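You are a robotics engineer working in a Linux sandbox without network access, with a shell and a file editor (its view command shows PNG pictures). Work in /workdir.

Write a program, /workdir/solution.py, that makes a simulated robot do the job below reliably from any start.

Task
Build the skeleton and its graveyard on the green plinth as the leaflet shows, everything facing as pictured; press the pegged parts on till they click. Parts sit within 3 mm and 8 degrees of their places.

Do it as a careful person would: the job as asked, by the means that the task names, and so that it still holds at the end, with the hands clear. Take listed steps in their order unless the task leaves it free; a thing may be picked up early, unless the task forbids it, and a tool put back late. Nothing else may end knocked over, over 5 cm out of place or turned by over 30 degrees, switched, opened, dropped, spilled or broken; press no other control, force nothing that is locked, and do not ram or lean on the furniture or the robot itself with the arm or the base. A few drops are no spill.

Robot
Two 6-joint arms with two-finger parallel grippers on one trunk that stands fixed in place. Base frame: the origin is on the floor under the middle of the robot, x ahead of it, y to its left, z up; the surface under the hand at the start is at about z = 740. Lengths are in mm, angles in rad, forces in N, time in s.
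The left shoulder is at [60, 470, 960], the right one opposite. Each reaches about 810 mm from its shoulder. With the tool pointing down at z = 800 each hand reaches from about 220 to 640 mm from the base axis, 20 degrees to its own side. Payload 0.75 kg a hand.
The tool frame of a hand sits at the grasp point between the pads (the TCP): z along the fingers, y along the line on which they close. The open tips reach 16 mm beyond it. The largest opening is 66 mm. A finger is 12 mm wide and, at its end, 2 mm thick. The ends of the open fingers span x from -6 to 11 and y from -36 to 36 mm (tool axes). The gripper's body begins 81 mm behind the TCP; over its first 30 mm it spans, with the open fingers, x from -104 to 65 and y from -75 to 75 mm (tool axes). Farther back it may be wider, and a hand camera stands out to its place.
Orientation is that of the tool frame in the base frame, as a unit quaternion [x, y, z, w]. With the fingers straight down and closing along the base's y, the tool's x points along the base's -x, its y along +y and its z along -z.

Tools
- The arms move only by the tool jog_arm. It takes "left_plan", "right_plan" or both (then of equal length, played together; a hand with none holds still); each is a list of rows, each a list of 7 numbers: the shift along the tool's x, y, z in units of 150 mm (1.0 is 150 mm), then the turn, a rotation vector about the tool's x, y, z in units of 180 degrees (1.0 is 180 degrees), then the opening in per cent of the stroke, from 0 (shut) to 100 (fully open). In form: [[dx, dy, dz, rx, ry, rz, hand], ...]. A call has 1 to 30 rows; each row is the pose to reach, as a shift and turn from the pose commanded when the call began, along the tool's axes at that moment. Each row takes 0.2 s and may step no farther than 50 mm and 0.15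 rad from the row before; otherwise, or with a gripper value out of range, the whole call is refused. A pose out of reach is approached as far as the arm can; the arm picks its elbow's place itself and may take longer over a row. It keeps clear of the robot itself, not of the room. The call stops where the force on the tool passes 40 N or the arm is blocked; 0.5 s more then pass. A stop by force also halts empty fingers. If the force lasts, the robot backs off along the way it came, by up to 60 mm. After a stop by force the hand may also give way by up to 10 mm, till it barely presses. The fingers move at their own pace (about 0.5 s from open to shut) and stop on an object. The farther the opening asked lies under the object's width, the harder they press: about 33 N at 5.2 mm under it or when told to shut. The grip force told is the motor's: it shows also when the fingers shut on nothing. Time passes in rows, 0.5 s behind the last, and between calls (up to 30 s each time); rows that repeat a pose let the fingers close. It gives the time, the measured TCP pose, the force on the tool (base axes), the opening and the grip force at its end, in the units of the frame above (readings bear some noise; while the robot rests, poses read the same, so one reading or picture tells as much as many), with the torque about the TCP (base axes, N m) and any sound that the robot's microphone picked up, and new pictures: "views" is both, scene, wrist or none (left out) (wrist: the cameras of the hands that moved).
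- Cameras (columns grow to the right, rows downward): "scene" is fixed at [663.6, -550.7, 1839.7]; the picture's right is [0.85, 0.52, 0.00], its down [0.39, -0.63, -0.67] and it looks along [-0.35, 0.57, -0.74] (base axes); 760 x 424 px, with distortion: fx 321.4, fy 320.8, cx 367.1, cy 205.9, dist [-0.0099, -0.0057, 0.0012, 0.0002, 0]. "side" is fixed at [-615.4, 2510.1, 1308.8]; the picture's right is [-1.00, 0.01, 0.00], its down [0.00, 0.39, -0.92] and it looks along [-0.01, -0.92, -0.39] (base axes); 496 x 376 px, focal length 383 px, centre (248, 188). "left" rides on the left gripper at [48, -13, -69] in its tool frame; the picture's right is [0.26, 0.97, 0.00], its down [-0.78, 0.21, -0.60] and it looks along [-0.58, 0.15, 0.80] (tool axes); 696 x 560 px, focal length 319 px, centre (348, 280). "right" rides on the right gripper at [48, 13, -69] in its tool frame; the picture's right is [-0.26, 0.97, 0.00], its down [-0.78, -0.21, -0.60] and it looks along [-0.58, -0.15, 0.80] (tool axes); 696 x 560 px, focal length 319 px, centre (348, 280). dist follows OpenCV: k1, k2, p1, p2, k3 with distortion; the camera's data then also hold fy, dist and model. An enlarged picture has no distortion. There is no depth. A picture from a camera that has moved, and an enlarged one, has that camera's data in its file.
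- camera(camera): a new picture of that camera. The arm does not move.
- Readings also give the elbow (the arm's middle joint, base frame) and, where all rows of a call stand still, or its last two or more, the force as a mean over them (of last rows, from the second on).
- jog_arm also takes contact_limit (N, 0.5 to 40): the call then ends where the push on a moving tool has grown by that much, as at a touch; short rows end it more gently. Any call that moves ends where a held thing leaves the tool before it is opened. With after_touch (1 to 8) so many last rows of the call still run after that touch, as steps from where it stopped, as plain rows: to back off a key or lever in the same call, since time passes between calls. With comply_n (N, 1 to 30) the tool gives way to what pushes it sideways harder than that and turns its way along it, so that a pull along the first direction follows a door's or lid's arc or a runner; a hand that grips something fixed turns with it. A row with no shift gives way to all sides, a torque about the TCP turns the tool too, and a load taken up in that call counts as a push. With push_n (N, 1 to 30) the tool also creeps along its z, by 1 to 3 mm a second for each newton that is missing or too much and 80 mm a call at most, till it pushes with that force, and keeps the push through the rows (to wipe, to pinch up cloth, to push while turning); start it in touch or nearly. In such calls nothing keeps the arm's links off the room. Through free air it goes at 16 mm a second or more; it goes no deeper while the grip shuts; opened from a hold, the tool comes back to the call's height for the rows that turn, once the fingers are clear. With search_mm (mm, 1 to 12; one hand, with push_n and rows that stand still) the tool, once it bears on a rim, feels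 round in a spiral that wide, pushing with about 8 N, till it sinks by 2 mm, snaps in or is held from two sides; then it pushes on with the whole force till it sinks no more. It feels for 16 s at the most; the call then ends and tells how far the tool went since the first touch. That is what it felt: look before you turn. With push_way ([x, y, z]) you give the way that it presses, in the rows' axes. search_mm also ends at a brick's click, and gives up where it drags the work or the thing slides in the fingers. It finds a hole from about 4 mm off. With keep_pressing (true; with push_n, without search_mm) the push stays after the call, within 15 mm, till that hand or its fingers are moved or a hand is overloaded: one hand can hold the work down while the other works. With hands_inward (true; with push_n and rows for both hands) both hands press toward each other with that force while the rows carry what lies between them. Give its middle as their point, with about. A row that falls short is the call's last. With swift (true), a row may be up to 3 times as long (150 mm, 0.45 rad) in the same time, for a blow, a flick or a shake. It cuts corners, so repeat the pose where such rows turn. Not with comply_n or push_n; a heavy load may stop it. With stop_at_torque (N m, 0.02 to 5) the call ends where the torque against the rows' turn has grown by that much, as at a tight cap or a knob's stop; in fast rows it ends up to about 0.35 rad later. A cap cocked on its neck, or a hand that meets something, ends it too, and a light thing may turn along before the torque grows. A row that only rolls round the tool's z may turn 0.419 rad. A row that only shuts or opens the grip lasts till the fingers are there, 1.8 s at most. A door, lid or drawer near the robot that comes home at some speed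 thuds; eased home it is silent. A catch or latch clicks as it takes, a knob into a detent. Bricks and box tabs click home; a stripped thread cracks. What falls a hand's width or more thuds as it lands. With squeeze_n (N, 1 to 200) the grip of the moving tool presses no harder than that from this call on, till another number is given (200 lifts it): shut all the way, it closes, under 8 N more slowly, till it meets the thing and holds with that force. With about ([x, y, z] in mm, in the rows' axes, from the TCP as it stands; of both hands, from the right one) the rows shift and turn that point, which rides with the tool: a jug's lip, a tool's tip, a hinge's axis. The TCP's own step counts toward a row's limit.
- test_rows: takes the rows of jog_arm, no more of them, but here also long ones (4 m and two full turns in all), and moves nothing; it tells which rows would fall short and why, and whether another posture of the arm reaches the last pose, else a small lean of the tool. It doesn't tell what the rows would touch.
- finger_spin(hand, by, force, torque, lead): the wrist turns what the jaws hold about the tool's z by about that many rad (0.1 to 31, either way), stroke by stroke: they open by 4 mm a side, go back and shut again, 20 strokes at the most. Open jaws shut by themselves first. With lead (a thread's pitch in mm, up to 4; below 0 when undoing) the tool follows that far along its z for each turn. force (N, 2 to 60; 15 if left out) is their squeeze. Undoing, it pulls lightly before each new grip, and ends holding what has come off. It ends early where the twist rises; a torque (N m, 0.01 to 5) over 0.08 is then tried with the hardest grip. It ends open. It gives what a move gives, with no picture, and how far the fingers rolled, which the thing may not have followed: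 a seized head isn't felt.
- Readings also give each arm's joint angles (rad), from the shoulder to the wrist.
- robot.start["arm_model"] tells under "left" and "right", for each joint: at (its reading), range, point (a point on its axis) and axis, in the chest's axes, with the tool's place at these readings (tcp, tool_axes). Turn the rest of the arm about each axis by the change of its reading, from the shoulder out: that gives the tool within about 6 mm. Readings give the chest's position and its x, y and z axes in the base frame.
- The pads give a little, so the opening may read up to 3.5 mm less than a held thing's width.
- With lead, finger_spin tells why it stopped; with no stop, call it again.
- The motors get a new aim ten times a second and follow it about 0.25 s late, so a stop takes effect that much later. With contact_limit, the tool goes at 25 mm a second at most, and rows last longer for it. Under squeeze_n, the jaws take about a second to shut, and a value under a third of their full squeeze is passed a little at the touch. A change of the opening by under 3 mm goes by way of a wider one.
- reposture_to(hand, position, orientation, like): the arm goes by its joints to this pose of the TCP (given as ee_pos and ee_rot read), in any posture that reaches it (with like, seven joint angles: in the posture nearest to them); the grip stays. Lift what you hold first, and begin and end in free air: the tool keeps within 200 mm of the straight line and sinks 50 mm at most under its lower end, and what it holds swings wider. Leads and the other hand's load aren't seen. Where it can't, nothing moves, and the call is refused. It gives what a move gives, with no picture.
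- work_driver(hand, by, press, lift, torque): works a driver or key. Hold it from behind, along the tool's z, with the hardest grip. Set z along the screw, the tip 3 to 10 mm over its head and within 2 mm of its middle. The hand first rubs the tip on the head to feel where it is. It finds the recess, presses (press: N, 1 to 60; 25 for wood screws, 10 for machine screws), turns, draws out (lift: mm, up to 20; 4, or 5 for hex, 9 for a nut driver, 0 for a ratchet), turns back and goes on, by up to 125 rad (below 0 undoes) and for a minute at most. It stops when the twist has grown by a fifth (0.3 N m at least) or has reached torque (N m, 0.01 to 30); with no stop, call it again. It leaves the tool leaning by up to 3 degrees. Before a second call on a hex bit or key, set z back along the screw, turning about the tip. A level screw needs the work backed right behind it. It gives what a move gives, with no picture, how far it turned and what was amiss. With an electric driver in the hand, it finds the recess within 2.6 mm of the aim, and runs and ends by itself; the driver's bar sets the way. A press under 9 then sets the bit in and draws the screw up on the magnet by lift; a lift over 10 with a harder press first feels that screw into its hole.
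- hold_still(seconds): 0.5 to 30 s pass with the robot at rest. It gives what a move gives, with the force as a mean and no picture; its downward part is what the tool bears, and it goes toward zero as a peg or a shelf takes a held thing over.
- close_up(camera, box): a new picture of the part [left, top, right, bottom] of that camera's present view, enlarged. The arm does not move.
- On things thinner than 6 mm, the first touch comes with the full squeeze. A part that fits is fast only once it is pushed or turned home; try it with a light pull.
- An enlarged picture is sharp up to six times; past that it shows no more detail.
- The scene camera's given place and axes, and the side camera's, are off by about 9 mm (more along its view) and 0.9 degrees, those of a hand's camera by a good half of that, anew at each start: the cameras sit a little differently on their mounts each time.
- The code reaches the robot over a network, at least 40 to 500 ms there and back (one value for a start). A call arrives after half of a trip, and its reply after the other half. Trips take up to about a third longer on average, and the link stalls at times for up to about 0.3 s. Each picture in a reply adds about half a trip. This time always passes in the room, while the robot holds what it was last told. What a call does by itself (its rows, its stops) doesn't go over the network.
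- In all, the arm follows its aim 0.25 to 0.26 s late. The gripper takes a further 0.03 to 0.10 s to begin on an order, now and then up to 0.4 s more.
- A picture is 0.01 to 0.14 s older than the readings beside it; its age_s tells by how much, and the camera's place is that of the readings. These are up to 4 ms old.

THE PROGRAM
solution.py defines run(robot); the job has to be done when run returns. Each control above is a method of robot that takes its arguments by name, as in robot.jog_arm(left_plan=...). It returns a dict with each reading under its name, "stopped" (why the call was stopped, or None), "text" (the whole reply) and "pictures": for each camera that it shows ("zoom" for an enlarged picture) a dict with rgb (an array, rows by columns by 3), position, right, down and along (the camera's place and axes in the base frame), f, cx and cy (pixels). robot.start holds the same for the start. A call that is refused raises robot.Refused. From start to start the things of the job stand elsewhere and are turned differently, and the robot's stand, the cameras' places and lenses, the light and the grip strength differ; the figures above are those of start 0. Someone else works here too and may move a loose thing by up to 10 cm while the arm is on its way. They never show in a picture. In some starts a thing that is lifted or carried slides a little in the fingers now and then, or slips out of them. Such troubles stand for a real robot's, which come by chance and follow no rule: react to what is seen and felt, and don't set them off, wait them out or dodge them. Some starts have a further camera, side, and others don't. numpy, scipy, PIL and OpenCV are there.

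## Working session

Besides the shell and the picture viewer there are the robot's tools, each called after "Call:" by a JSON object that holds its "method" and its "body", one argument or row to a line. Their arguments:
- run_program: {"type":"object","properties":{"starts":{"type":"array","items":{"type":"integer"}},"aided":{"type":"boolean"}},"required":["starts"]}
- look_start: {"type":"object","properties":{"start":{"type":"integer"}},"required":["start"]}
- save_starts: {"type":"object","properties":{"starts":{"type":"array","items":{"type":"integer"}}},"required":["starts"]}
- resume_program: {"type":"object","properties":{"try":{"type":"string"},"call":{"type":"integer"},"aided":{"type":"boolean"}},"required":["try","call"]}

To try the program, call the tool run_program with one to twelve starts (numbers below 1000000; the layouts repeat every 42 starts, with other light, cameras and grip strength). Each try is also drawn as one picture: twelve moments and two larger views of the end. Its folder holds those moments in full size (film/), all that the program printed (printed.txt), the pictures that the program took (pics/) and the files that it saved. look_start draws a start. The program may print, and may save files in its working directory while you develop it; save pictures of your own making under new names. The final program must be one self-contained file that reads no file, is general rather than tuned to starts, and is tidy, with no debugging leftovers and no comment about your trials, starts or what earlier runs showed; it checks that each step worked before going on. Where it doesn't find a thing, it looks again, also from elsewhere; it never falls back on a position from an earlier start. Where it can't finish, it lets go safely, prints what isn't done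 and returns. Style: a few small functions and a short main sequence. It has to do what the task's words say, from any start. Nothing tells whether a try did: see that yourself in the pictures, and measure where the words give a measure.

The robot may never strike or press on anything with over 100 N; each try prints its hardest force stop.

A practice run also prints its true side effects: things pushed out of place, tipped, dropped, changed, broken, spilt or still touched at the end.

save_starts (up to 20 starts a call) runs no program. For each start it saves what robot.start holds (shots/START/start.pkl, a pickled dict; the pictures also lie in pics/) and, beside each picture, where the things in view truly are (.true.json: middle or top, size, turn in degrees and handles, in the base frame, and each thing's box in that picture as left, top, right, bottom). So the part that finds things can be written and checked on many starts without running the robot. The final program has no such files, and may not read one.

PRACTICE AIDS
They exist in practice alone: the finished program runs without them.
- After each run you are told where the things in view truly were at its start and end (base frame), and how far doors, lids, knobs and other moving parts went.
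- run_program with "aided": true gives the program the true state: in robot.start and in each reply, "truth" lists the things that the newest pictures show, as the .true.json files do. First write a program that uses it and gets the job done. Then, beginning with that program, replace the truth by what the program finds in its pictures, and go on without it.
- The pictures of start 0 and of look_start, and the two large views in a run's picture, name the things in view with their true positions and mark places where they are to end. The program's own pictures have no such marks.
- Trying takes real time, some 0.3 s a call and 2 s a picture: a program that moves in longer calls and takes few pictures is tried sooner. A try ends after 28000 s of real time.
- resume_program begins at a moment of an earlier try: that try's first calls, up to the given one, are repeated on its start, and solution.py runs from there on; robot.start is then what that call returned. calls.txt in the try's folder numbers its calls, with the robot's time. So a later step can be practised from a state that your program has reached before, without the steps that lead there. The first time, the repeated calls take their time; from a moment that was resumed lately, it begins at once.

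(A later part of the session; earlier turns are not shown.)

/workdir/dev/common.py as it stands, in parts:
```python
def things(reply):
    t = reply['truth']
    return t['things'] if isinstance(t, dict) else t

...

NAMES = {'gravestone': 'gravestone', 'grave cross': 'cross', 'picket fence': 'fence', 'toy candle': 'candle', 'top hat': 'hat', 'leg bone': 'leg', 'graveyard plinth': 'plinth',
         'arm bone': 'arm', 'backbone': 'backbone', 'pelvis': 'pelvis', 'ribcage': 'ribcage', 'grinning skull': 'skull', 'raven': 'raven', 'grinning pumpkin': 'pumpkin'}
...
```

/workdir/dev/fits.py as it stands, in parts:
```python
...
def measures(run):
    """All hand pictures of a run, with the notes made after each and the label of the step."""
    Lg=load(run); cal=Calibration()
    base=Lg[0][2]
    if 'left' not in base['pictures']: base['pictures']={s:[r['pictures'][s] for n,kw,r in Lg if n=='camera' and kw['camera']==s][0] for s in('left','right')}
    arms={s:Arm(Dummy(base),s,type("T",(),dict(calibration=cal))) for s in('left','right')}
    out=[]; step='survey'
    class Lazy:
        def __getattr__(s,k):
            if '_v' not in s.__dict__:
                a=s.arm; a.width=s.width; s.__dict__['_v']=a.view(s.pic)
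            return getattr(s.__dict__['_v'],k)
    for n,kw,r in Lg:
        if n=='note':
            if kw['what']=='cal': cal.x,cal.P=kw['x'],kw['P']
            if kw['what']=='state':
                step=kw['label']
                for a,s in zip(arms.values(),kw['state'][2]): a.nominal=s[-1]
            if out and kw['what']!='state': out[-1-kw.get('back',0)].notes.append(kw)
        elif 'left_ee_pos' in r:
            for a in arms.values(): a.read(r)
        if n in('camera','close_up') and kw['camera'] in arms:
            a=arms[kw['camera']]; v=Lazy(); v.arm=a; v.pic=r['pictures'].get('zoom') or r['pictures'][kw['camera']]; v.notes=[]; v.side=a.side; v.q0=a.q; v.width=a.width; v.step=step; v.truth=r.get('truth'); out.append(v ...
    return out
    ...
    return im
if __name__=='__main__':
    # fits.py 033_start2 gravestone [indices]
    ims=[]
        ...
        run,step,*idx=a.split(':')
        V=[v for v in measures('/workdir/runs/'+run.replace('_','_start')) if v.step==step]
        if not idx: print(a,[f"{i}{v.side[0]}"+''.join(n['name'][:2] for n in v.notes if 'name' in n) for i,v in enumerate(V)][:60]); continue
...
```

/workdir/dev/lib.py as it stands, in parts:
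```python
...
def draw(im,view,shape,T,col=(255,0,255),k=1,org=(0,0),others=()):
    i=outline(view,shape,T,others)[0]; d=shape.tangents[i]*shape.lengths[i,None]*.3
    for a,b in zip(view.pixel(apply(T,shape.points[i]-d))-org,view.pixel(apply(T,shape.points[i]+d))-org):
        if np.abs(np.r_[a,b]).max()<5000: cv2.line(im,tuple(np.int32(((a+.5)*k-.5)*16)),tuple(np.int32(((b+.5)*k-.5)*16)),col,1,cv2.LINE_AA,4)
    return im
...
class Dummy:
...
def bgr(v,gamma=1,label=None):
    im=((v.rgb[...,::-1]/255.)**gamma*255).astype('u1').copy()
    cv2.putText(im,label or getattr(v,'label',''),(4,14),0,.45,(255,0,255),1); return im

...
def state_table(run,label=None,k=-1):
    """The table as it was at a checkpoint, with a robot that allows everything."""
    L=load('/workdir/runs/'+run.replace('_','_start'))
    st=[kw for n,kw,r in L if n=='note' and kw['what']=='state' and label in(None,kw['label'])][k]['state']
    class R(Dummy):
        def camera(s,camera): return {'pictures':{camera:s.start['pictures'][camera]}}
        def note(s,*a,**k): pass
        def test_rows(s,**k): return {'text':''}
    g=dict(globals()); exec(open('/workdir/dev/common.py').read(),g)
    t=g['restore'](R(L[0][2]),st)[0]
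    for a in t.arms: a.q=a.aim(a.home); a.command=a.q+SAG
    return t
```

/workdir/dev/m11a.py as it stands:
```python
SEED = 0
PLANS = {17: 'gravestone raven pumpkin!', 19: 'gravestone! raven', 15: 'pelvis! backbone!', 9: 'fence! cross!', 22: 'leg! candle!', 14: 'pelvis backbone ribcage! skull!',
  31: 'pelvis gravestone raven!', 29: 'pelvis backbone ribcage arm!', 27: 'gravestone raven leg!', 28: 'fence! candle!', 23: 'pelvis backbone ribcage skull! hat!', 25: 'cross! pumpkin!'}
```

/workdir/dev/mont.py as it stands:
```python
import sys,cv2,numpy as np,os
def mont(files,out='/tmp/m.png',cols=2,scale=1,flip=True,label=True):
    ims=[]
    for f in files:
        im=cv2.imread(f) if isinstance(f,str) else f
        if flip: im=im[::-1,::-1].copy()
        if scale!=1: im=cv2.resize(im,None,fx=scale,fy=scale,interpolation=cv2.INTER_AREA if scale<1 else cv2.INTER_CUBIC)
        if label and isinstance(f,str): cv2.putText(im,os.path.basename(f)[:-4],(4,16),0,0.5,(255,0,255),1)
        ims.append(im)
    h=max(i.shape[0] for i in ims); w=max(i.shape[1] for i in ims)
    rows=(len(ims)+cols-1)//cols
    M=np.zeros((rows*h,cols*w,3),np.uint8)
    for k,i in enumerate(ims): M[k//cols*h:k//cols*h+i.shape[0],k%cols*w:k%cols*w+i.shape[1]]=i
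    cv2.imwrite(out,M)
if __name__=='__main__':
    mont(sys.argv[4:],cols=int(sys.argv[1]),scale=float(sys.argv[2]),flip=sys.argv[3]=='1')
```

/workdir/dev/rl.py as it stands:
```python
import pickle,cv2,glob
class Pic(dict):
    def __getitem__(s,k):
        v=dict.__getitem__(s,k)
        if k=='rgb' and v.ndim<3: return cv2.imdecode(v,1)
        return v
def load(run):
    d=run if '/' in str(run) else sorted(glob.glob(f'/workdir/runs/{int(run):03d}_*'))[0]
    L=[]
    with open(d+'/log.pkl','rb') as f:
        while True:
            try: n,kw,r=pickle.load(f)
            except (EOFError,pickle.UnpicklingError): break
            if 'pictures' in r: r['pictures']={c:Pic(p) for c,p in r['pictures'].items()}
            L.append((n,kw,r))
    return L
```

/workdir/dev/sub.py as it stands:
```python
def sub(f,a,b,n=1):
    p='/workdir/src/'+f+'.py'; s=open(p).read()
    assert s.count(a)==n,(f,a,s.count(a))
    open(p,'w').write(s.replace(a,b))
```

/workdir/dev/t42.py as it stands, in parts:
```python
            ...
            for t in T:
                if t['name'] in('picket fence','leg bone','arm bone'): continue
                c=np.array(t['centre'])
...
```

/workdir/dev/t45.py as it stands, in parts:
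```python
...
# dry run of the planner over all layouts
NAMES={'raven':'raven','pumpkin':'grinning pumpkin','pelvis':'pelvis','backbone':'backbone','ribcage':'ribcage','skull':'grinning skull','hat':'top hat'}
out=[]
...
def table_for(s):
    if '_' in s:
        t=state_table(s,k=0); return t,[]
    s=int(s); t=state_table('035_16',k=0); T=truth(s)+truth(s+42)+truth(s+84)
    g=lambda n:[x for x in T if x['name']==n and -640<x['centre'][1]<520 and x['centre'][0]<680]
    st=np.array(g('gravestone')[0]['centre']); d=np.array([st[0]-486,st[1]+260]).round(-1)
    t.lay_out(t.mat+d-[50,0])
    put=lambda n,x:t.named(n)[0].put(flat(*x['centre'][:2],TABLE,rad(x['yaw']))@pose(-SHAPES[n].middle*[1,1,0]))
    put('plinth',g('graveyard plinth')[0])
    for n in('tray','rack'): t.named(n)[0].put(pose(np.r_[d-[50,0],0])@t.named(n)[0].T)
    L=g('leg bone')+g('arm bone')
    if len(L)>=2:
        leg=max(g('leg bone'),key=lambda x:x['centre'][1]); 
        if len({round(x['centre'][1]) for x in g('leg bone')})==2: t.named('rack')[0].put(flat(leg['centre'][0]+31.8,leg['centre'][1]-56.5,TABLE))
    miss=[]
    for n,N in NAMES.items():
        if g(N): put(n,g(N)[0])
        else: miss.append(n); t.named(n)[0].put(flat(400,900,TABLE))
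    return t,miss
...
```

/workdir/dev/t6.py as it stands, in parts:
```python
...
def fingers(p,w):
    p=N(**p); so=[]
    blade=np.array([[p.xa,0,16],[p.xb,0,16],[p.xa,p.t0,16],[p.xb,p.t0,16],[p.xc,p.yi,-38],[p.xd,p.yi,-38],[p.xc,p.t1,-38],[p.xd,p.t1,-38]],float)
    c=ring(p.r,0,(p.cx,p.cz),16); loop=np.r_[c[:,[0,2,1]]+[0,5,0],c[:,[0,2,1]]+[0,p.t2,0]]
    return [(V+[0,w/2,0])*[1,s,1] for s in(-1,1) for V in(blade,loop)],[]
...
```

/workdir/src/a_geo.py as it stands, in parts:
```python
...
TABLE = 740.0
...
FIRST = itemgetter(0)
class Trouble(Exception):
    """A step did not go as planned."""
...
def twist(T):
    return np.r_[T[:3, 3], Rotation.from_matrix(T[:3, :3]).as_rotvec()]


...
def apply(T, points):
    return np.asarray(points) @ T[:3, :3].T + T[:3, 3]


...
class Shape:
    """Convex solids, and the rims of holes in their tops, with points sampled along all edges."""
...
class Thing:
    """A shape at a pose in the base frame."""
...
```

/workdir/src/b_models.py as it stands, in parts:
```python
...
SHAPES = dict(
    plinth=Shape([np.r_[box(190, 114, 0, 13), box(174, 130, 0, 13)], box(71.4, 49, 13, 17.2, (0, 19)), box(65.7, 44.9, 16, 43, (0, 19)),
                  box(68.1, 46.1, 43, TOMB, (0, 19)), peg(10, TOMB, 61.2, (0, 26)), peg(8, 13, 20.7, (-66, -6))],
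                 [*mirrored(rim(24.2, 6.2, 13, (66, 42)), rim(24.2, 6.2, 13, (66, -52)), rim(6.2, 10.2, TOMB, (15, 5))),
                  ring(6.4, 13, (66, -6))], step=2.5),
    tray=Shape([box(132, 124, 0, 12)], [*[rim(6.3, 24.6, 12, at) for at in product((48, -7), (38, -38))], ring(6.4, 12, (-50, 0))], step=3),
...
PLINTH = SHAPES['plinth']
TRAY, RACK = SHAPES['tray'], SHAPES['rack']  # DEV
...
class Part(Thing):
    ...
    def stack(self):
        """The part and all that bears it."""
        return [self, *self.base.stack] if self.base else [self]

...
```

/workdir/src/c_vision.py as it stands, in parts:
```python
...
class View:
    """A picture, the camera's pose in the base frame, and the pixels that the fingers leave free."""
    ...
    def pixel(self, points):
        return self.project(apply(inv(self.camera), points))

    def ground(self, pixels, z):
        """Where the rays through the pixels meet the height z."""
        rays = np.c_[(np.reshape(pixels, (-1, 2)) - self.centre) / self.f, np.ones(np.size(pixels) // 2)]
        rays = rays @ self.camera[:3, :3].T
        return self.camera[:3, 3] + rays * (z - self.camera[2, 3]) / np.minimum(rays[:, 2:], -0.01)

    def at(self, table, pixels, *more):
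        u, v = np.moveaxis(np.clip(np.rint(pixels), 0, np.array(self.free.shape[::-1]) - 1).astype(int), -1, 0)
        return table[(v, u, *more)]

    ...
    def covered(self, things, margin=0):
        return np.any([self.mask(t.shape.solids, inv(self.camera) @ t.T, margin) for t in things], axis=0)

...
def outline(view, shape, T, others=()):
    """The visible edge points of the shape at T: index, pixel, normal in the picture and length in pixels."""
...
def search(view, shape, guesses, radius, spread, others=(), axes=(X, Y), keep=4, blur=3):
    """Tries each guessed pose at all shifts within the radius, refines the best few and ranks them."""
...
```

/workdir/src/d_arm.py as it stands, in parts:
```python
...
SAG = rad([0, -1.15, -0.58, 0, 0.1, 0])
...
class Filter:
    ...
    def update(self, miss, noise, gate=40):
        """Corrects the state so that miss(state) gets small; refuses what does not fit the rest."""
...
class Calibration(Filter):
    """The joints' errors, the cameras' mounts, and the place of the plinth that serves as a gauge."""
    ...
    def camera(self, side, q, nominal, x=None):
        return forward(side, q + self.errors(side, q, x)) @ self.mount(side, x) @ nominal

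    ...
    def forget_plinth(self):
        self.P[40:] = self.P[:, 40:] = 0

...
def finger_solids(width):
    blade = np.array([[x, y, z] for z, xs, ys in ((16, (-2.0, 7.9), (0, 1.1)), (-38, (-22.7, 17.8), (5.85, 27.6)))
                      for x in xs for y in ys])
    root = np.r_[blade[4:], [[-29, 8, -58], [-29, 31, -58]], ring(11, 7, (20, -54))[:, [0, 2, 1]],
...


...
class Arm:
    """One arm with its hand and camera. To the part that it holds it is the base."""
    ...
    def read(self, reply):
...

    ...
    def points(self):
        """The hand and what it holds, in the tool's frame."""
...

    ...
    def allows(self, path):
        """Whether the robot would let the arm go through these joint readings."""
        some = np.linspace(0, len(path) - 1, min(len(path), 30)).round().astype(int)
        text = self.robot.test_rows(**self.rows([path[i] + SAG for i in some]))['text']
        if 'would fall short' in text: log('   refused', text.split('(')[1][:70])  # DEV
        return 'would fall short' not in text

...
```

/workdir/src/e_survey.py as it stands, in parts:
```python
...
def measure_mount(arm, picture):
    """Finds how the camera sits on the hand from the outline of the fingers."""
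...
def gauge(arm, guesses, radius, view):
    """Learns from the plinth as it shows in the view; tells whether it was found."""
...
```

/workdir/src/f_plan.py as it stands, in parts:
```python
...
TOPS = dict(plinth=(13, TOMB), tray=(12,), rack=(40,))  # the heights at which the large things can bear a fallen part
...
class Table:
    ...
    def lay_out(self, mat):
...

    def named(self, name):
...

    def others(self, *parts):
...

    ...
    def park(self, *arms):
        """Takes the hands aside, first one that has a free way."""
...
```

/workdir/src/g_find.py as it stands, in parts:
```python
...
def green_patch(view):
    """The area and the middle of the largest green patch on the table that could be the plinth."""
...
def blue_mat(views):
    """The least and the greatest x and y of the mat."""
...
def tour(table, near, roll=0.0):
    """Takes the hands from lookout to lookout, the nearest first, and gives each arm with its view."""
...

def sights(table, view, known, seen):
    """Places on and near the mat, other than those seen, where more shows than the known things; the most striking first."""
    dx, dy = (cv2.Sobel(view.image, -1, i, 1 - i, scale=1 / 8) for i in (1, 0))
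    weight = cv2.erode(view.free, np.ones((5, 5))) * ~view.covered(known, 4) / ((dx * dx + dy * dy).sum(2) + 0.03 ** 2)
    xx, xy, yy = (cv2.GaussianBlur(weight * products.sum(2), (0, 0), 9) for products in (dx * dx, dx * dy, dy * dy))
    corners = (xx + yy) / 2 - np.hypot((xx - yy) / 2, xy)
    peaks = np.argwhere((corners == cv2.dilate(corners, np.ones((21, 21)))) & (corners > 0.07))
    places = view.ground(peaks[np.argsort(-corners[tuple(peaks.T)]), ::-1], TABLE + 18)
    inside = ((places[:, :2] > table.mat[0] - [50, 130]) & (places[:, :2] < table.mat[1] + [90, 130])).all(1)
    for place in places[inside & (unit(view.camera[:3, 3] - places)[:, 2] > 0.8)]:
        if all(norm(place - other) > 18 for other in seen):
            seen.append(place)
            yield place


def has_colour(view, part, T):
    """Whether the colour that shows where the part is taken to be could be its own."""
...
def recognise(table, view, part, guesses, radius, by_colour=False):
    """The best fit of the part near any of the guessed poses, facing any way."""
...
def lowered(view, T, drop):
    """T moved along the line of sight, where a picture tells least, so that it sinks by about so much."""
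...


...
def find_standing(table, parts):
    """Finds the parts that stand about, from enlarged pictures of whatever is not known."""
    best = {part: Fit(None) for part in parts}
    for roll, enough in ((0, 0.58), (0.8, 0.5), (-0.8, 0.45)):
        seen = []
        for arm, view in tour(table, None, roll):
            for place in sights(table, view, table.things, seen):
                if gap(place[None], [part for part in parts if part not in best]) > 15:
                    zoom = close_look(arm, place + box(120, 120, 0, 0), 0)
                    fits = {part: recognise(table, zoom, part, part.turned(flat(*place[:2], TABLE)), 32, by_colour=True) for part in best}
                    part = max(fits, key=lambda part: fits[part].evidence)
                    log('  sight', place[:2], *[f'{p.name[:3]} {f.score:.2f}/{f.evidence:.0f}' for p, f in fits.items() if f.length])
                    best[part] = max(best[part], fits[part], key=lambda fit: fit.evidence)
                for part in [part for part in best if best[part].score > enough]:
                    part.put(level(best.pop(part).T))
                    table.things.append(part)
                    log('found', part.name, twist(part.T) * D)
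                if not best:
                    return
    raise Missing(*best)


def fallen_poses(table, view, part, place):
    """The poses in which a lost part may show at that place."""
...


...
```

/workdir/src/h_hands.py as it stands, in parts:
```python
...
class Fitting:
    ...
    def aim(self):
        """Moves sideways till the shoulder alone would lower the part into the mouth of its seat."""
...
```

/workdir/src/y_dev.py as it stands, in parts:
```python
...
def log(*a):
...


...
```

```bash
cd /workdir/dev; cat > t49.py <<'E'
from lib import *
import lib,time
def mount(arm,picture,R,keep):
    blades = Shape(finger_solids(picture.get('w',66.))[:2], step=1)
    blades.sharp[:] = False
    blades.sides[blades.points[:, 2] < -24] = 0
    view = View(picture, arm.nominal)
    f=search(view, blades, [np.eye(4)], R, (6, 6, 6, 0.008, 0.008, 0.008), axes=(X, Y, Z), keep=keep, blur=7)[0]
    return f,view,blades
ims=[]
for s0 in sys.argv[1:]:
    st=pickle.load(open(f'/workdir/shots/{s0}/start.pkl','rb')); cal=Calibration()
    out=[]
    for s in('left','right'):
        a=Arm(Dummy(st),s,type("T",(),dict(calibration=cal)))
        t0=time.time(); f,v,b=mount(a,st['pictures'][s],20,12); 
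        out.append(f'{s0} {s[0]} {f.score:.2f} {twist(f.T)[:3]} {time.time()-t0:.1f}')
        if f.score<.85: ims.append(draw(bgr(v,.6,f'{s0} {s}'),v,b,f.T))
    print(*out)
if ims: mont(ims[:4],cols=2,flip=False)
E
rm -f /tmp/m.png; python t49.py $(seq 0 45) 84 85 | awk '{print}' | cut -c1-110
```

```text
0 l 0.93 [-4.71  1.06 -4.72] 0.3 0 r 0.93 [-1.45 -1.09  4.49] 0.2
1 l 0.96 [-4.36  2.94 -3.4 ] 0.2 1 r 0.89 [-0.73 -3.27  2.91] 0.2
2 l 0.90 [ 3.18 -4.55 -2.52] 0.2 2 r 0.96 [ 2.28 -1.83 -6.28] 0.2
3 l 0.96 [-1.35  0.08  3.76] 0.2 3 r 0.95 [4.18 0.41 0.87] 0.2
4 l 0.97 [-12.58   2.15   8.48] 0.2 4 r 0.89 [ 4.85  6.49 -3.43] 0.2
5 l 0.90 [-6.01  1.15 14.76] 0.2 5 r 0.95 [2.33 0.8  2.55] 0.2
6 l 0.88 [-7.16  2.44  8.47] 0.2 6 r 0.93 [-2.28 -6.43 -1.13] 0.2
7 l 0.89 [-0.74 -2.98 -9.46] 0.2 7 r 0.94 [-1.74  0.88  6.31] 0.2
8 l 0.91 [-2.54  5.18 -5.24] 0.2 8 r 0.93 [-10.36   3.07   6.67] 0.2
9 l 0.92 [ 5.25 -6.01 -1.53] 0.2 9 r 0.94 [-6.93 -4.59 21.19] 0.2
10 l 0.93 [0.13 3.1  3.86] 0.2 10 r 0.92 [ 8.12  1.63 -3.48] 0.2
11 l 0.96 [-0.1   1.05 -1.28] 0.2 11 r 0.93 [0.56 0.39 4.91] 0.2
12 l 0.92 [-4.54 -4.76  5.05] 0.2 12 r 0.86 [-7.57  0.12  3.55] 0.2
13 l 0.92 [-4.17  3.39 -0.83] 0.2 13 r 0.92 [0.49 1.7  4.19] 0.2
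14 l 0.92 [11.56 -5.31 -7.98] 0.2 14 r 0.97 [ 0.71 -0.93  2.76] 0.2
15 l 0.93 [ 2.68 -1.34 -1.3 ] 0.2 15 r 0.94 [ 5.18  1.76 -1.17] 0.2
16 l 0.91 [-1.89 -2.25  2.74] 0.2 16 r 0.91 [-3.69 -5.28 11.02] 0.2
17 l 0.96 [0.35 2.58 1.14] 0.2 17 r 0.96 [ 4.46 -2.66 -1.29] 0.2
18 l 0.93 [-4.93 -5.97 -0.02] 0.2 18 r 0.93 [-3.35 -1.93  3.6 ] 0.2
19 l 0.97 [ 2.9  -1.06 -3.36] 0.2 19 r 0.89 [-3.68 -1.5   6.66] 0.2
20 l 0.94 [ 5.7   0.25 -1.06] 0.2 20 r 0.96 [-1.2  -0.66  3.45] 0.2
21 l 0.92 [-3.05  2.12 -2.69] 0.2 21 r 0.90 [ 2.24 -4.07  1.74] 0.2
22 l 0.94 [ 0.95 -3.47 -2.45] 0.2 22 r 0.94 [-2.56  0.87  6.65] 0.2
23 l 0.95 [ 4.42 -1.23 -0.39] 0.2 23 r 0.88 [ 4.76 -0.85 -5.65] 0.2
24 l 0.97 [-1.84 -1.02  0.77] 0.2 24 r 0.95 [-5.67 -0.96  5.95] 0.2
25 l 0.94 [-1.87  0.87 -7.22] 0.2 25 r 0.92 [ 2.94  2.75 -1.87] 0.2
26 l 0.94 [-1.66 -0.16  0.32] 0.2 26 r 0.91 [-0.27 -3.85  6.74] 0.2
27 l 0.93 [ 2.23  7.69 -1.06] 0.2 27 r 0.96 [-0.82 -0.46 -1.06] 0.2
28 l 0.91 [  3.73   5.48 -13.36] 0.2 28 r 0.96 [ 2.   -1.96  3.98] 0.2
29 l 0.94 [-2.25  6.02  4.01] 0.2 29 r 0.95 [-3.38  0.82  2.58] 0.2
30 l 0.95 [-1.73 -2.13  3.86] 0.2 30 r 0.95 [ 1.93  2.06 -1.17] 0.2
31 l 0.91 [ 3.89  4.89 -0.27] 0.2 31 r 0.92 [13.09  4.82 -7.76] 0.2
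32 l 0.96 [-1.42 -0.81  2.35] 0.2 32 r 0.90 [-3.03 -5.91  5.74] 0.2
33 l 0.95 [ 3.88 -3.82 -3.28] 0.2 33 r 0.94 [-4.77  1.89  4.94] 0.3
34 l 0.96 [ 2.7  -4.95  4.66] 0.3 34 r 0.90 [-2.91 -4.17 -4.43] 0.2
35 l 0.95 [ 4.7   0.78 -0.32] 0.3 35 r 0.97 [-8.86  3.4  10.  ] 0.3
36 l 0.91 [-1.14 -3.23 -4.57] 0.2 36 r 0.95 [-0.73 -5.5   0.4 ] 0.2
37 l 0.94 [ 4.97  1.7  -1.86] 0.2 37 r 0.92 [-5.21 -1.77  4.16] 0.2
38 l 0.91 [2.44 3.93 1.1 ] 0.2 38 r 0.93 [-0.71  2.71  7.92] 0.2
39 l 0.92 [ 7.56  1.32 -4.51] 0.2 39 r 0.91 [-8.13 -4.4   7.01] 0.2
40 l 0.95 [ 6.02 -6.37  0.37] 0.2 40 r 0.97 [ 5.85 -1.09  3.57] 0.2
41 l 0.86 [ 5.25  1.47 -0.95] 0.2 41 r 0.91 [ 6.66  1.01 -5.12] 0.2
42 l 0.95 [-3.19  7.6   4.98] 0.2 42 r 0.92 [  2.29  -2.22 -10.56] 0.2
43 l 0.95 [-0.94 -1.23  1.07] 0.2 43 r 0.93 [ 13.88   5.27 -12.97] 0.2
44 l 0.94 [2.35 1.43 1.78] 0.2 44 r 0.96 [ 0.1  -0.21 -5.35] 0.2
45 l 0.86 [ 7.44 -1.13 -1.19] 0.2 45 r 0.80 [-1.05 -2.14 -2.11] 0.2
84 l 0.91 [-7.26  1.26  0.38] 0.2 84 r 0.84 [-1.45  6.07  1.75] 0.2
85 l 0.96 [ 6.46 -1.48 -0.77] 0.2 85 r 0.93 [ 4.71  5.11 -4.97] 0.2
```

```bash
cd /workdir; head -2 runs/037_start9/out.txt runs/035_start9/out.txt; cd dev; python - <<'E'
from sub import sub
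sub('c_vision',"        self.rgb, self.camera = picture['rgb'], camera\n","        self.picture, self.rgb, self.camera = picture, picture['rgb'], camera\n")
sub('d_arm','''    def __init__(self):
        arm = np.r_[rad([2, 2, 2, 3, 3, 3]), rad([1, 0.5, 0.5, 0.7, 0.7, 0.3]), rad([0.7, 0.5]), [4] * 3, [0.008] * 3]
        super().__init__(np.r_[arm, arm, 0, 0, 0])
        self.first = {'left': 0, 'right': 20}
''','''    first = {'left': 0, 'right': 20}

    def __init__(self):
        self.forget()

    def forget(self):
        arm = np.r_[rad([2, 2, 2, 3, 3, 3]), rad([1, 0.5, 0.5, 0.7, 0.7, 0.3]), rad([0.7, 0.5]), [7] * 3, [0.008] * 3]
        super().__init__(np.r_[arm, arm, 0, 0, 0])
''')
sub('d_arm','''    def forget_plinth(self):
        self.P[40:] = self.P[:, 40:] = 0

''','')
sub('e_survey','''def measure_mount(arm, picture):
    """Finds how the camera sits on the hand from the outline of the fingers."""''','''def measure_mount(arm, pictures):
    """Finds how the camera sits on the hand from the outline of the fingers, which alone stay dark in all the pictures."""''')
sub('e_survey','''    view = View(picture, arm.nominal)
    fit = search(view, blades, [np.eye(4)], 10, (4, 4, 4, 0.008, 0.008, 0.008), axes=(X, Y, Z), keep=8, blur=7)[0]
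    noise = inv(fit.information + np.eye(6) * 1e-6) + np.diag([0.1] * 3 + [0.001] * 3) ** 2 if fit.score > 0.6 else None
    log('mount', arm.side, fit.score, twist(fit.T))
    return noise is not None and arm.calibration.update(lambda x: twist(arm.calibration.mount(arm.side, x) @ fit.T), noise)
''','''    view = View(dict(pictures[0], rgb=np.max([picture['rgb'] for picture in pictures], axis=0)), arm.nominal)
    fit = search(view, blades, [np.eye(4)], 26, (6, 6, 6, 0.008, 0.008, 0.008), axes=(X, Y, Z), keep=20, blur=7)[0]
    log('mount', arm.side, fit.score, twist(fit.T))
    if fit.score < 0.7:
        raise Trouble(f'the {arm.side} camera does not make out the fingers')
    noise = inv(fit.information + np.eye(6) * 1e-6) + np.diag([0.1] * 3 + [0.001] * 3) ** 2
    arm.calibration.update(lambda x: twist(arm.calibration.mount(arm.side, x) @ fit.T), noise, gate=np.inf)
''')
sub('g_find','''    for arm in table.arms:
        if not measure_mount(arm, arm.robot.start['pictures'][arm.side]):
            table.park(arm)
            measure_mount(arm, arm.robot.camera(camera=arm.side)['pictures'][arm.side])
    table.calibration.forget_plinth()
    looks = list(tour(table, None))
    around = max((green_patch(view) for _, view in looks), key=lambda patch: patch[0])[1]
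''','''    table.calibration.forget()
    shots = [(arm, view.picture) for arm, view in tour(table, None)]
    for arm in table.arms:
        measure_mount(arm, [picture for eye, picture in shots if eye is arm])
    around = max((green_patch(arm.view(picture)) for arm, picture in shots), key=FIRST)[1]
''')
sub('g_find','''    for arm, view in looks:
        view.camera = arm.calibration.camera(arm.side, view.q, arm.nominal)
    views = [view for _, view in looks]
    table.lay_out(blue_mat(views))
''','''    table.views = [arm.view(picture) for arm, picture in shots]
    table.lay_out(blue_mat(table.views))
''')
sub('g_find',"chain(views, (view","chain(table.views, (view")
sub('f_plan',"self.calibration, self.mat, self.leaflets, self.neighbours = Calibration(), None, [], []","self.calibration, self.views, self.mat, self.leaflets, self.neighbours = Calibration(), [], None, [], []")
sub('e_survey',"    return max(patches","    return max(patches") if 0 else None
sub('g_find',"    return max(patches, key=lambda patch: patch[0])","    return max(patches, key=FIRST)")
E
grep -h "gauge" ../runs/03[457]_*/out.txt | awk '{k=$4" "($3>0.6?"seen":"unseen"); c[k]++} END{for(k in c) print k,c[k]}'; grep -c "gauge.* 0\.[6-9][0-9]* False" ../runs/03[457]_*/out.txt | grep -v ":0"
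```

```text
==> runs/037_start9/out.txt <==
mount left 0.92 [ 5.3 -6.  -1.5 -0.  -0.   0. ]
mount right 0.86 [-4.7 -1.6 13.8 -0.  -0.   0. ]

==> runs/035_start9/out.txt <==
mount left 0.92 [ 5.3 -6.  -1.5 -0.  -0.   0. ]
mount right 0.86 [-4.7 -1.6 13.8 -0.  -0.   0. ]
False unseen 26
True seen 570
False seen 376
../runs/034_start11/out.txt:1
../runs/034_start9/out.txt:4
../runs/035_start9/out.txt:3
../runs/037_start31/out.txt:365
../runs/037_start9/out.txt:3
```

```bash
cd /workdir/dev; python - <<'E'
from sub import sub
sub('e_survey',"    while good < 7 and len(been) < 16:","    while good < 7 and len(been) < 14:")
sub('e_survey',"    if good < 5:","    if good < 6:")
E
cat > eps.py <<'E'
from fits import *
TN={'gravestone':'gravestone','cross':'grave cross','fence':'picket fence','candle':'toy candle','hat':'top hat','leg':'leg bone','arm':'arm bone','backbone':'backbone','pelvis':'pelvis','ribcage':'ribcage','skull':'grinning skull','raven':'raven','pumpkin':'grinning pumpkin'}
# cuts the first search after each forced drop out of a run: survey pictures, tour pictures, zooms, truth
def cut(run):
    L=load('/workdir/runs/'+run.replace('_','_start')); eps=[]; survey=[(kw['camera'],r['pictures'][kw['camera']]) for n,kw,r in L if n=='camera'][:8]
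    state=None; cur=None; held=False
    for i,(n,kw,r) in enumerate(L):
        if n=='note' and kw['what']=='state': state=kw; done=False
        if n=='camera' and state and kw['camera']!='scene' and not done and cur is None: cur=dict(run=run,label=state['label'],state=state['state'],survey=survey,pics=[],truth={},start=L[0][2])
        if cur is not None:
            if n in('camera','close_up'):
                cur['pics'].append((n,kw['camera'],r['pictures'].get('zoom') or r['pictures'][kw['camera']],r.get(kw['camera']+'_width')))
                T=r.get('truth') or []
                for t in (T['things'] if isinstance(T,dict) else T): cur['truth'][t['name'],tuple(np.round(t['centre']))]=t
            if n=='test_rows' and i+1<len(L) and L[i+1][0]=='test_rows' and L[i+2][0]=='test_rows' and len(cur['pics'])>1 or n=='jog_arm' and any(v[0][6]==0 for k,v in kw.items() if k.endswith('plan')) or len(cur['pics'])>70:
                eps.append(cur); cur=None; done=True
    if cur: eps.append(cur)
    return eps
if __name__=='__main__':
    os.makedirs('/tmp/eps',exist_ok=True)
    for run in sys.argv[1:]:
        for e in cut(run):
            enc=lambda p:{**p,'rgb':cv2.imencode('.jpg',p['rgb'],[cv2.IMWRITE_JPEG_QUALITY,97,cv2.IMWRITE_JPEG_SAMPLING_FACTOR,cv2.IMWRITE_JPEG_SAMPLING_FACTOR_444])[1]}
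            e['pics']=[(n,s,enc(p),w) for n,s,p,w in e['pics']]
            pickle.dump(e,open(f"/tmp/eps/{run}_{e['label']}.pkl",'wb'))
            print(run,e['label'],''.join('C' if p[0]=='camera' else 'z' for p in e['pics']),[(k[1],t['yaw'],t.get('tilt')) for k,t in e['truth'].items() if k[0]==TN[e['label']]],flush=True)
E
cat rl.py; for s in 17 19 15 9 22 14 29 27 28 23 25; do python eps.py 037_$s; done 2>&1 | sed 's/np.float64//g' | cut -c1-260
```

```text
import pickle,cv2,glob
class Pic(dict):
    def __getitem__(s,k):
        v=dict.__getitem__(s,k)
        if k=='rgb' and v.ndim<3: return cv2.imdecode(v,1)
        return v
def load(run):
    d=run if '/' in str(run) else sorted(glob.glob(f'/workdir/runs/{int(run):03d}_*'))[0]
    L=[]
    with open(d+'/log.pkl','rb') as f:
        while True:
            try: n,kw,r=pickle.load(f)
            except (EOFError,pickle.UnpicklingError): break
            if 'pictures' in r: r['pictures']={c:Pic(p) for c,p in r['pictures'].items()}
            L.append((n,kw,r))
    return L
037_17 pumpkin Cz [(((456.0), (-175.0), (754.0)), 142.0, 0)]
037_19 gravestone Czzzzzzzzzzzzz [(((487.0), (-151.0), (759.0)), 91.0, 90)]
037_15 pelvis Cz [(((350.0), (-163.0), (753.0)), -168.0, 0)]
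037_15 backbone CzzzzzzzzzCzzzzzzzzzzzz [(((608.0), (198.0), (758.0)), -74.0, 0)]
037_9 fence Czzzzzzzzz [(((506.0), (-22.0), (763.0)), -174.0, 180), (((431.0), (-336.0), (766.0)), -90.0, 0)]
037_9 cross Czzzzzzzzzzzzzz [(((470.0), (-311.0), (756.0)), -67.0, 90)]
037_22 leg CzzzzzzzzzzzzzzzzCzzzzzzzzzzzCzzzzzzzzzCzzzzzzzzCzzzCCzzzzzzzzzzzzzzCzz [(((464.0), (170.0), (767.0)), 178.0, 0), (((365.0), (283.0), (744.0)), 163.0, 90)]
037_22 candle Czz [(((388.0), (-265.0), (758.0)), 125.0, 90)]
037_14 ribcage Czzzzzzzzzzzzzzz [(((339.0), (327.0), (756.0)), -67.0, 95)]
037_14 skull Cz [(((431.0), (69.0), (773.0)), -91.0, 0)]
037_29 pelvis Cz [(((548.0), (39.0), (753.0)), -126.0, 0)]
037_29 arm Czz [(((465.0), (93.0), (768.0)), 180.0, 4), (((400.0), (19.0), (744.0)), 116.0, 90)]
037_27 leg CzzzzzzzzzzzzCzzzzzzCzzzzzzzzzzzzz [(((464.0), (169.0), (767.0)), 180.0, 0), (((443.0), (83.0), (766.0)), 7.0, 174)]
037_28 fence Cz [(((400.0), (-90.0), (743.0)), 157.0, 90), (((481.0), (-436.0), (766.0)), -90.0, 0)]
037_28 candle Czz [(((380.0), (-168.0), (767.0)), -151.0, 0)]
037_23 skull CzzzzzzzzzzzzzCzzzzzzzzzCzzzzzzzzzzzzzzzzCzzzCzzzzzzzzzzzzzCzzCzzzzCzCz [(((445.0), (-99.0), (759.0)), 138.0, 81)]
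037_25 cross CzzzzzzzzzzzzzzzzzzzzCzCzzzzzzzzCzzzzzzzzzzzzCzzzzzzzzCzzzzzzzzzCCzCzzz [(((455.0), (-510.0), (744.0)), -19.0, 90)]
037_25 pumpkin CzzzzzzzzCzzzzzzzzzzzzzzzCzzzzzzzzzCzzzzzCzzzzzzzCzzzzzzzzzzCzCzzCzzzzz [(((328.0), (-288.0), (752.0)), 125.0, 136)]
```

```bash
cd /workdir/dev; python - <<'E'
from sub import sub
sub('g_find','''def sights(table, view, known, seen):
    """Places on and near the mat, other than those seen, where more shows than the known things; the most striking first."""
    dx, dy = (cv2.Sobel(view.image, -1, i, 1 - i, scale=1 / 8) for i in (1, 0))
    weight = cv2.erode(view.free, np.ones((5, 5))) * ~view.covered(known, 4) / ((dx * dx + dy * dy).sum(2) + 0.03 ** 2)
''','''def unchanged(table, view):
    """The pixels that look as they did at the start from about the same place."""
    old, near = min(table.views, key=lambda old: norm(old.camera[:3, 3] - view.camera[:3, 3])), np.ones((7, 7))
    source = old.pixel(view.ground(np.indices(view.free.shape)[::-1].reshape(2, -1).T, TABLE + 10)).reshape(*view.free.shape, 2)
    before = old.at(old.image, source)
    change = np.maximum(view.image - cv2.dilate(before, near), cv2.erode(before, near) - view.image).max(2)
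    return cv2.erode(np.uint8(change < 0.04) * old.at(old.free, source), near) > 0


def traced(view, things, width):
    """The pixels near the edges of the things."""
    mask = np.zeros_like(view.free)
    for thing in things:
        for u, v in outline(view, thing.shape, thing.T, [other for other in things if other is not thing])[1].clip(-99, 9999):
            cv2.circle(mask, (round(u), round(v)), width, 1, -1)
    return mask > 0


def sights(table, view, known, seen):
    """Places on and near the mat, other than those seen, where something shows outside the known pixels; the most striking first."""
    dx, dy = (cv2.Sobel(view.image, -1, i, 1 - i, scale=1 / 8) for i in (1, 0))
    weight = cv2.erode(view.free, np.ones((5, 5))) * ~known / ((dx * dx + dy * dy).sum(2) + 0.03 ** 2)
''')
sub('g_find',"sights(table, view, table.things, seen)","sights(table, view, view.covered(table.things, 4), seen)")
E
cat > t50.py <<'E'
from eps import *
from rl import Pic
def setup(f):
    e=pickle.load(open(f'/tmp/eps/{f}.pkl','rb'))
    class R(Dummy):
        def camera(s,camera): return {'pictures':{camera:s.start['pictures'][camera]}}
        def note(s,*a,**k): pass
        def test_rows(s,**k): return {'text':''}
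    g=dict(globals()); exec(open('/workdir/dev/common.py').read(),g)
    t=g['restore'](R(e['start']),e['state'])[0]; A={a.side:a for a in t.arms}
    for a in t.arms: a.q=a.aim(a.home); a.command=a.q+SAG; a.width=66.
    t.views=[A[s].view(Pic(p)) for s,p in e['survey']]
    part=next(p for p in t.named(e['label']) if p.stack[-1].name!='plinth'); t.things=t.others(part)
    groups=[]
    for n,s,p,w in e['pics']:
        if n=='camera': groups.append((A[s],Pic(p),[]))
        else: groups[-1][2].append(Pic(p))
    known=[x.middle for x in t.named(part.name)]
    tr=max([x for k,x in e['truth'].items() if k[0]==TN[part.name]],key=lambda x:min([norm(np.array(x['centre'])-m) for m in known] or [0]))
    return t,part,groups,np.array(tr['centre']),tr
if __name__=='__main__':
    ims=[]
    for f in sys.argv[1:]:
        f,*k=f.split(':'); t,part,groups,c,tr=setup(f)
        for j in k or [0]:
            a,p,zs=groups[int(j)]; v=a.view(p)
            known=unchanged(t,v)|traced(v,t.things,5)|v.covered([x for x in t.things if x.name not in TOPS],4)
            im=bgr(v,.8,' '); im[known]=im[known]//2
            S=list(sights(t,v,known,[]))
            for i,s in enumerate(S): cv2.putText(im,str(i),tuple(np.int32(v.pixel(s))),0,.6,(0,255,255),2)
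            cv2.circle(im,tuple(np.int32(v.pixel(c))),30,(0,0,255),1); im=cv2.resize(im,None,fx=.72,fy=.72,interpolation=cv2.INTER_AREA); cv2.putText(im,f,(4,14),0,.5,(0,255,0),1); ims.append(im)
    mont(ims,cols=3,flip=False)
E
rm -f /tmp/m.png; python t50.py 037_9_fence 037_9_cross 037_22_leg:0 037_28_fence 037_25_cross:0 037_14_ribcage 037_27_leg:0:2 037_19_gravestone
```

```text
(no output)
```

View /tmp/m.png

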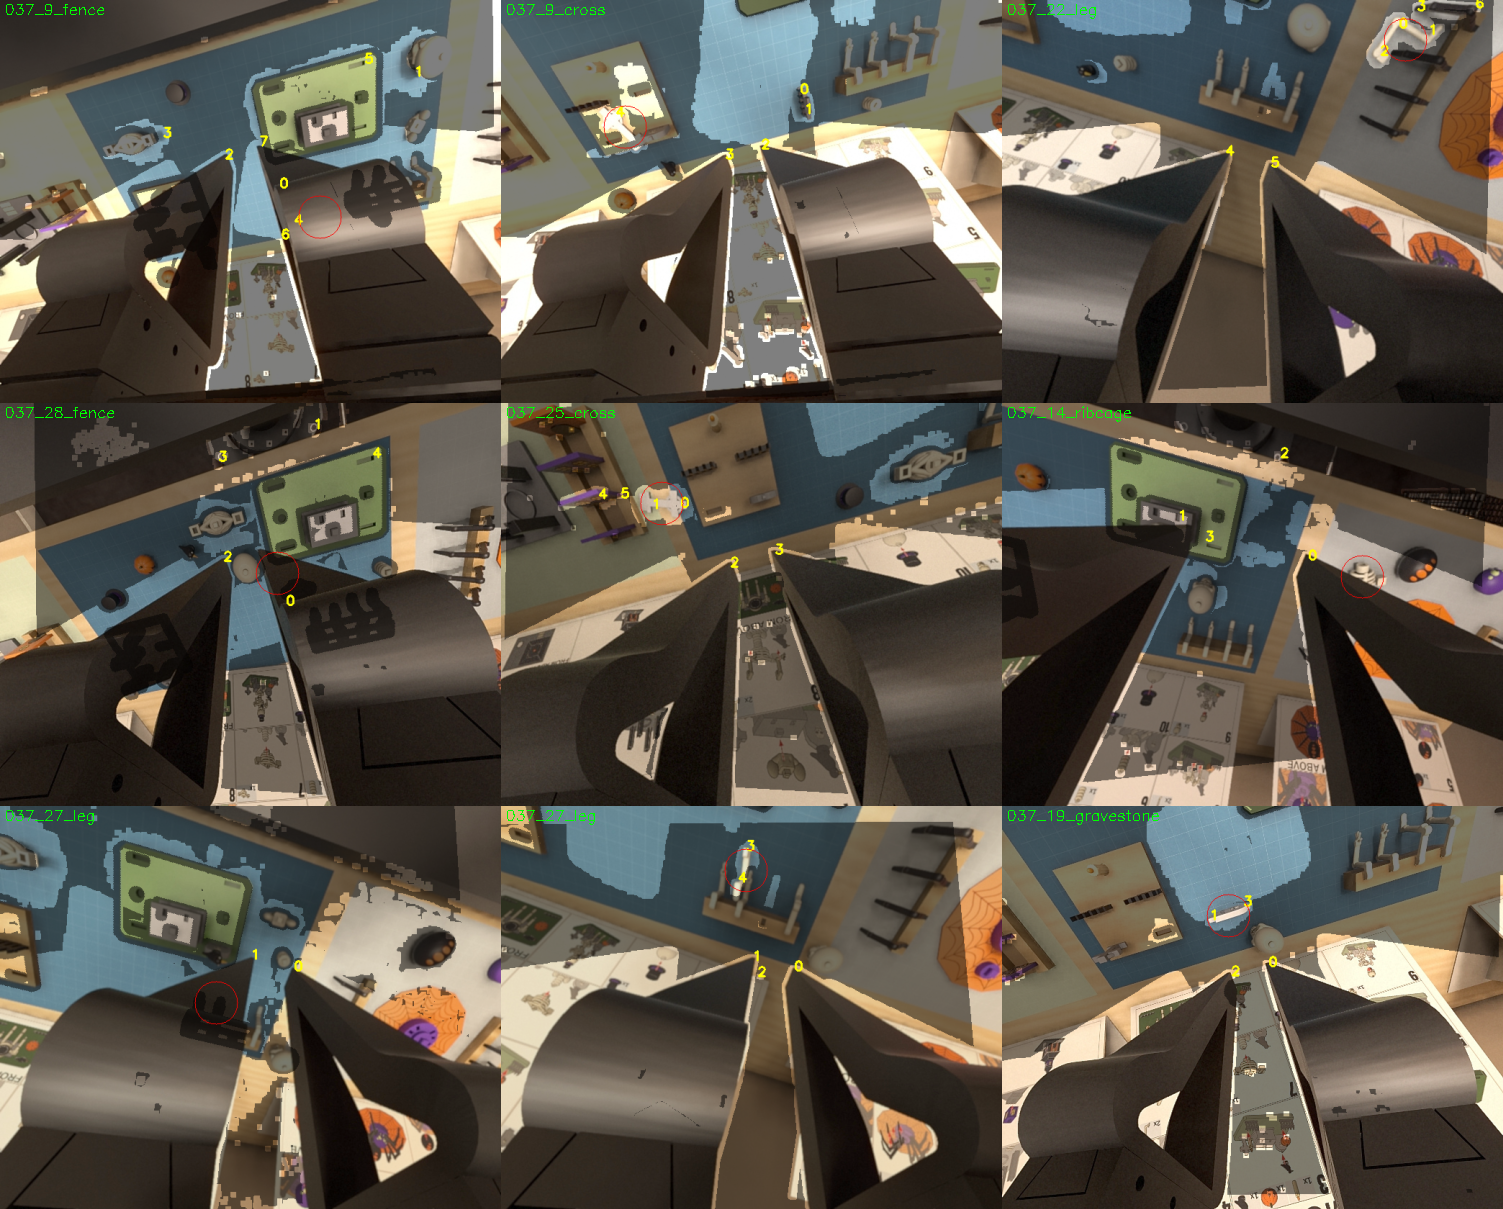

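```bash
cd /workdir/dev; cat > t51.py <<'E'
from fits import *
from collections import defaultdict
C=defaultdict(list)
for run in sys.argv[1:]:
    cnt=defaultdict(int)
    for v in measures('/workdir/runs/'+run.replace('_','_start')):
        for n in v.notes:
            if n['what']=='placed' and cnt[n['name'],v.side]<1 or n['what']=='fit' and 'j' not in n and n['name']==v.step and cnt[n['name'],v.side,0]<1:
                k=(n['name'],v.side) if n['what']=='placed' else (n['name'],v.side,0); cnt[k]+=1
                m=v.covered([Thing(SHAPES[n['name']],n['T'])])&(v.free>0)
                if m.sum()>200: r,g,b=np.median(v.image[m],0); C[n['name']].append((r,g/r,b/r))
            if n['what']=='fit' and n['name']=='plinth' and cnt['p',v.side]<1:
                cnt['p',v.side]+=1; m=v.mask(PLINTH.solids[:1],inv(v.camera)@n['T'])&(v.free>0); r,g,b=np.median(v.image[m],0); C['plinth'].append((r,g/r,b/r))
            if n['what']=='fit' and n['name']=='tray' and cnt['t',v.side]<1:
                cnt['t',v.side]+=1; m=v.mask(TRAY.solids[:1],inv(v.camera)@n['T'])&(v.free>0); r,g,b=np.median(v.image[m],0); C['tray'].append((r,g/r,b/r))
                m=v.mask(TRAY.solids[:1],inv(v.camera)@n['T'],15)&~m&(v.free>0); r,g,b=np.median(v.image[m],0); C['mat'].append((r,g/r,b/r))
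for k,v in C.items():
    v=np.array(v); print(f'{k:11}',len(v),'r',np.percentile(v[:,0],[0,50,100]),'g/r',np.percentile(v[:,1],[0,50,100]),'b/r',np.percentile(v[:,2],[0,50,100]))
E
time python t51.py 035_16 035_18 035_24 035_26 035_22 035_14 034_5 034_6 034_7 034_8 034_10 034_12 034_13
```

```text
plinth      24 r [0.46 0.6  0.69] g/r [0.99 1.05 1.11] b/r [0.79 0.83 0.88]
tray        12 r [0.78 0.84 0.9 ] g/r [0.85 0.86 0.88] b/r [0.68 0.7  0.73]
mat         12 r [0.49 0.54 0.58] g/r [1.09 1.11 1.15] b/r [1.13 1.16 1.22]
fence       36 r [0.24 0.35 0.46] g/r [0.87 0.97 1.14] b/r [0.74 0.84 0.98]
cross       36 r [0.44 0.68 0.84] g/r [0.92 0.95 1.01] b/r [0.86 0.9  0.97]
gravestone  36 r [0.44 0.73 0.86] g/r [0.92 0.95 1.02] b/r [0.85 0.89 0.94]
candle      36 r [0.57 0.7  0.85] g/r [0.83 0.9  0.97] b/r [0.66 0.73 0.8 ]
pumpkin     34 r [0.62 0.77 0.93] g/r [0.65 0.67 0.7 ] b/r [0.3  0.35 0.4 ]
raven       33 r [0.29 0.37 0.46] g/r [0.86 0.93 0.99] b/r [0.78 0.9  0.99]
pelvis      30 r [0.61 0.76 0.86] g/r [0.89 0.92 0.95] b/r [0.78 0.83 0.86]
leg         28 r [0.53 0.68 0.92] g/r [0.88 0.93 0.96] b/r [0.76 0.8  0.88]
backbone    27 r [0.62 0.74 0.97] g/r [0.87 0.92 0.95] b/r [0.74 0.82 0.86]
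ribcage     27 r [0.58 0.71 0.97] g/r [0.89 0.92 0.95] b/r [0.78 0.82 0.86]
arm         27 r [0.61 0.78 0.88] g/r [0.89 0.92 0.94] b/r [0.78 0.81 0.84]
skull       27 r [0.6  0.72 0.97] g/r [0.88 0.92 0.95] b/r [0.76 0.81 0.87]
hat         27 r [0.34 0.41 0.73] g/r [0.8  0.9  1.22] b/r [0.79 0.88 1.33]
real	0m6.371s
user	0m5.853s
sys	0m0.688s
```

```bash
cd /workdir/dev; python - <<'E'
s=open('eps.py').read()
s=s.replace("        if n=='note' and kw['what']=='state'","        if 'left_width' in r: W={k:r[k+'_width'] for k in('left','right')}\n        if n=='note' and kw['what']=='state'").replace("r.get(kw['camera']+'_width')","W[kw['camera']]")
open('eps.py','w').write(s)
s=open('t50.py').read()
s=s.replace("groups.append((A[s],Pic(p),[]))","groups.append((A[s],Pic(p),[],w))").replace("a,p,zs=groups[int(j)];","a,p,zs,a.width=groups[int(j)];")
open('t50.py','w').write(s)
E
for s in 17 19 15 9 22 14 29 27 28 23 25; do python eps.py 037_$s; done >/dev/null 2>&1
cat > t52.py <<'E'
from t50 import *
import time,lib
for f in sys.argv[1:]:
    t,part,groups,c,tr=setup(f); t0=time.time(); out=[]; n=0
    for a,p,zs,a.width in groups[:4]:
        v=a.view(p)
        known=unchanged(t,v)|traced(v,t.things,5)|v.covered([x for x in t.things if x.name not in TOPS],4)
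        S=list(sights(t,v,known,[])); Zs=[a.view(z) for z in zs]; Zs=[z for z in Zs if norm(z.camera-v.camera)<5]
        for s in S:
            z=min(Zs,key=lambda z:norm(z.pixel(s)-[348,280]),default=None)
            if z is None or norm(z.pixel(s)-[348,280])>230: out.append(f'(miss {norm(s-c):.0f})'); continue
            z=a.view(z.picture); z.free[traced(z,t.things,round(4*z.f/v.f))]=0
            fit=recognise(t,z,part,fallen_poses(t,z,part,s),36); n+=1
            d=norm(apply(lowered(z,fit.T,apply(fit.T,part.shape.middle)[2]-c[2]),part.shape.middle)-c)
            out.append(f"{'TRUE' if d<15 else 'f' if norm(s-c)>45 else 'NEAR'} {fit.score:.2f}/{fit.length/part.shape.radius:.1f}/{fit.evidence:.0f}{'' if has_colour(z,part,fit.T) else 'c'}")
        out.append('|')
    print(f,round((time.time()-t0)/max(n,1),1),*out,flush=True)
E
cd /workdir/dev; L=$(ls /tmp/eps | sed 's/.pkl//'); (python t52.py $(echo "$L" | sed -n '1~2p') > /tmp/a.txt &  python t52.py $(echo "$L" | sed -n '2~2p') > /tmp/b.txt; wait); cat /tmp/a.txt /tmp/b.txt
```

```text
Still running in the background as job /tmp/bash_jobs.1000/7741dd4956f3 (pid 9962).
```

```bash
cat /tmp/a.txt /tmp/b.txt; ps aux --sort=-%cpu | head -5; free -m
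```

```text
037_14_ribcage 10.5 TRUE 0.72/4.5/98 f 0.23/11.2/-38c f 0.18/5.1/-31c |
037_15_backbone 1.3 | |
037_17_pumpkin 105.3 TRUE 0.82/6.3/91 (miss 219) (miss 207) |
037_22_candle 0.3 (miss 205) (miss 236) |
037_23_skull 41.5 TRUE 0.60/6.7/91 TRUE 0.60/6.7/92 f 0.40/3.8/17 | (miss 32) (miss 12) f 0.29/5.3/-3c | TRUE 0.60/7.7/106 TRUE 0.60/7.7/106 (miss 449) f 0.27/9.2/-11 | f 0.23/2.2/-7 f 0.05/0.2/-3 |
037_14_skull 64.9 TRUE 0.77/5.6/122 (miss 280) TRUE 0.77/5.6/122 (miss 210) (miss 222) |
037_15_pelvis 6.9 TRUE 0.80/8.6/132 (miss 253) |
037_19_gravestone 12.8 f 0.39/9.2/31 TRUE 0.71/7.9/126 TRUE 0.72/7.9/128 |
037_22_leg 10.1 TRUE 0.52/7.5/71 TRUE 0.52/7.5/71 TRUE 0.56/7.4/81 (miss 31) (miss 67) f 0.44/6.5/38 | (miss 37) (miss 46) (miss 26) f 0.27/3.9/-5c | f 0.36/5.0/13c f 0.28/5.5/-4c f 0.32/5.3/5 f 0.36/4.4/12 f 0.35/4.9/10c | |
037_25_cross 5.8 f 0.30/11.6/-1 TRUE 0.56/13.2/140 TRUE 0.54/13.2/132 f 0.27/10.9/-14 f 0.47/12.9/91c f 0.48/11.9/86c | (miss 130) (miss 131) | | f 0.44/8.6/49 |
037_27_leg 10.9 f 0.57/4.1/46c | TRUE 0.57/3.7/43 f 0.46/2.1/15c f 0.31/7.2/3c | TRUE 0.65/4.9/74 TRUE 0.66/4.9/75 |
037_28_fence 0.7 (miss 214) (miss 199) (miss 216) |
037_29_pelvis 6.3 TRUE 0.74/8.9/121 |
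037_9_fence 5.7 (miss 270) (miss 326) f 0.59/10.7/103c |
USER       PID %CPU %MEM    VSZ   RSS TTY      STAT START   TIME COMMAND
root      6748  0.7  0.0      0     0 ?        I    Dec23   2:24 [kdamond.0]
root         1  0.4  0.3  66628 14532 ?        S<Ll Dec23   3:13 /process_api --firecracker-init --addr 0.0.0.0:2024 --max-ws-buffer-size 32768 --block-local-connections --log-vsock-port 5002 --control-vsock-port 5001 --listen-vsock-port 2024 --tcp-readiness-only --auth-required
               total        used        free      shared  buff/cache   available
Mem:            3984         859        3059          13         323        3124
Swap:              0           0           0
```

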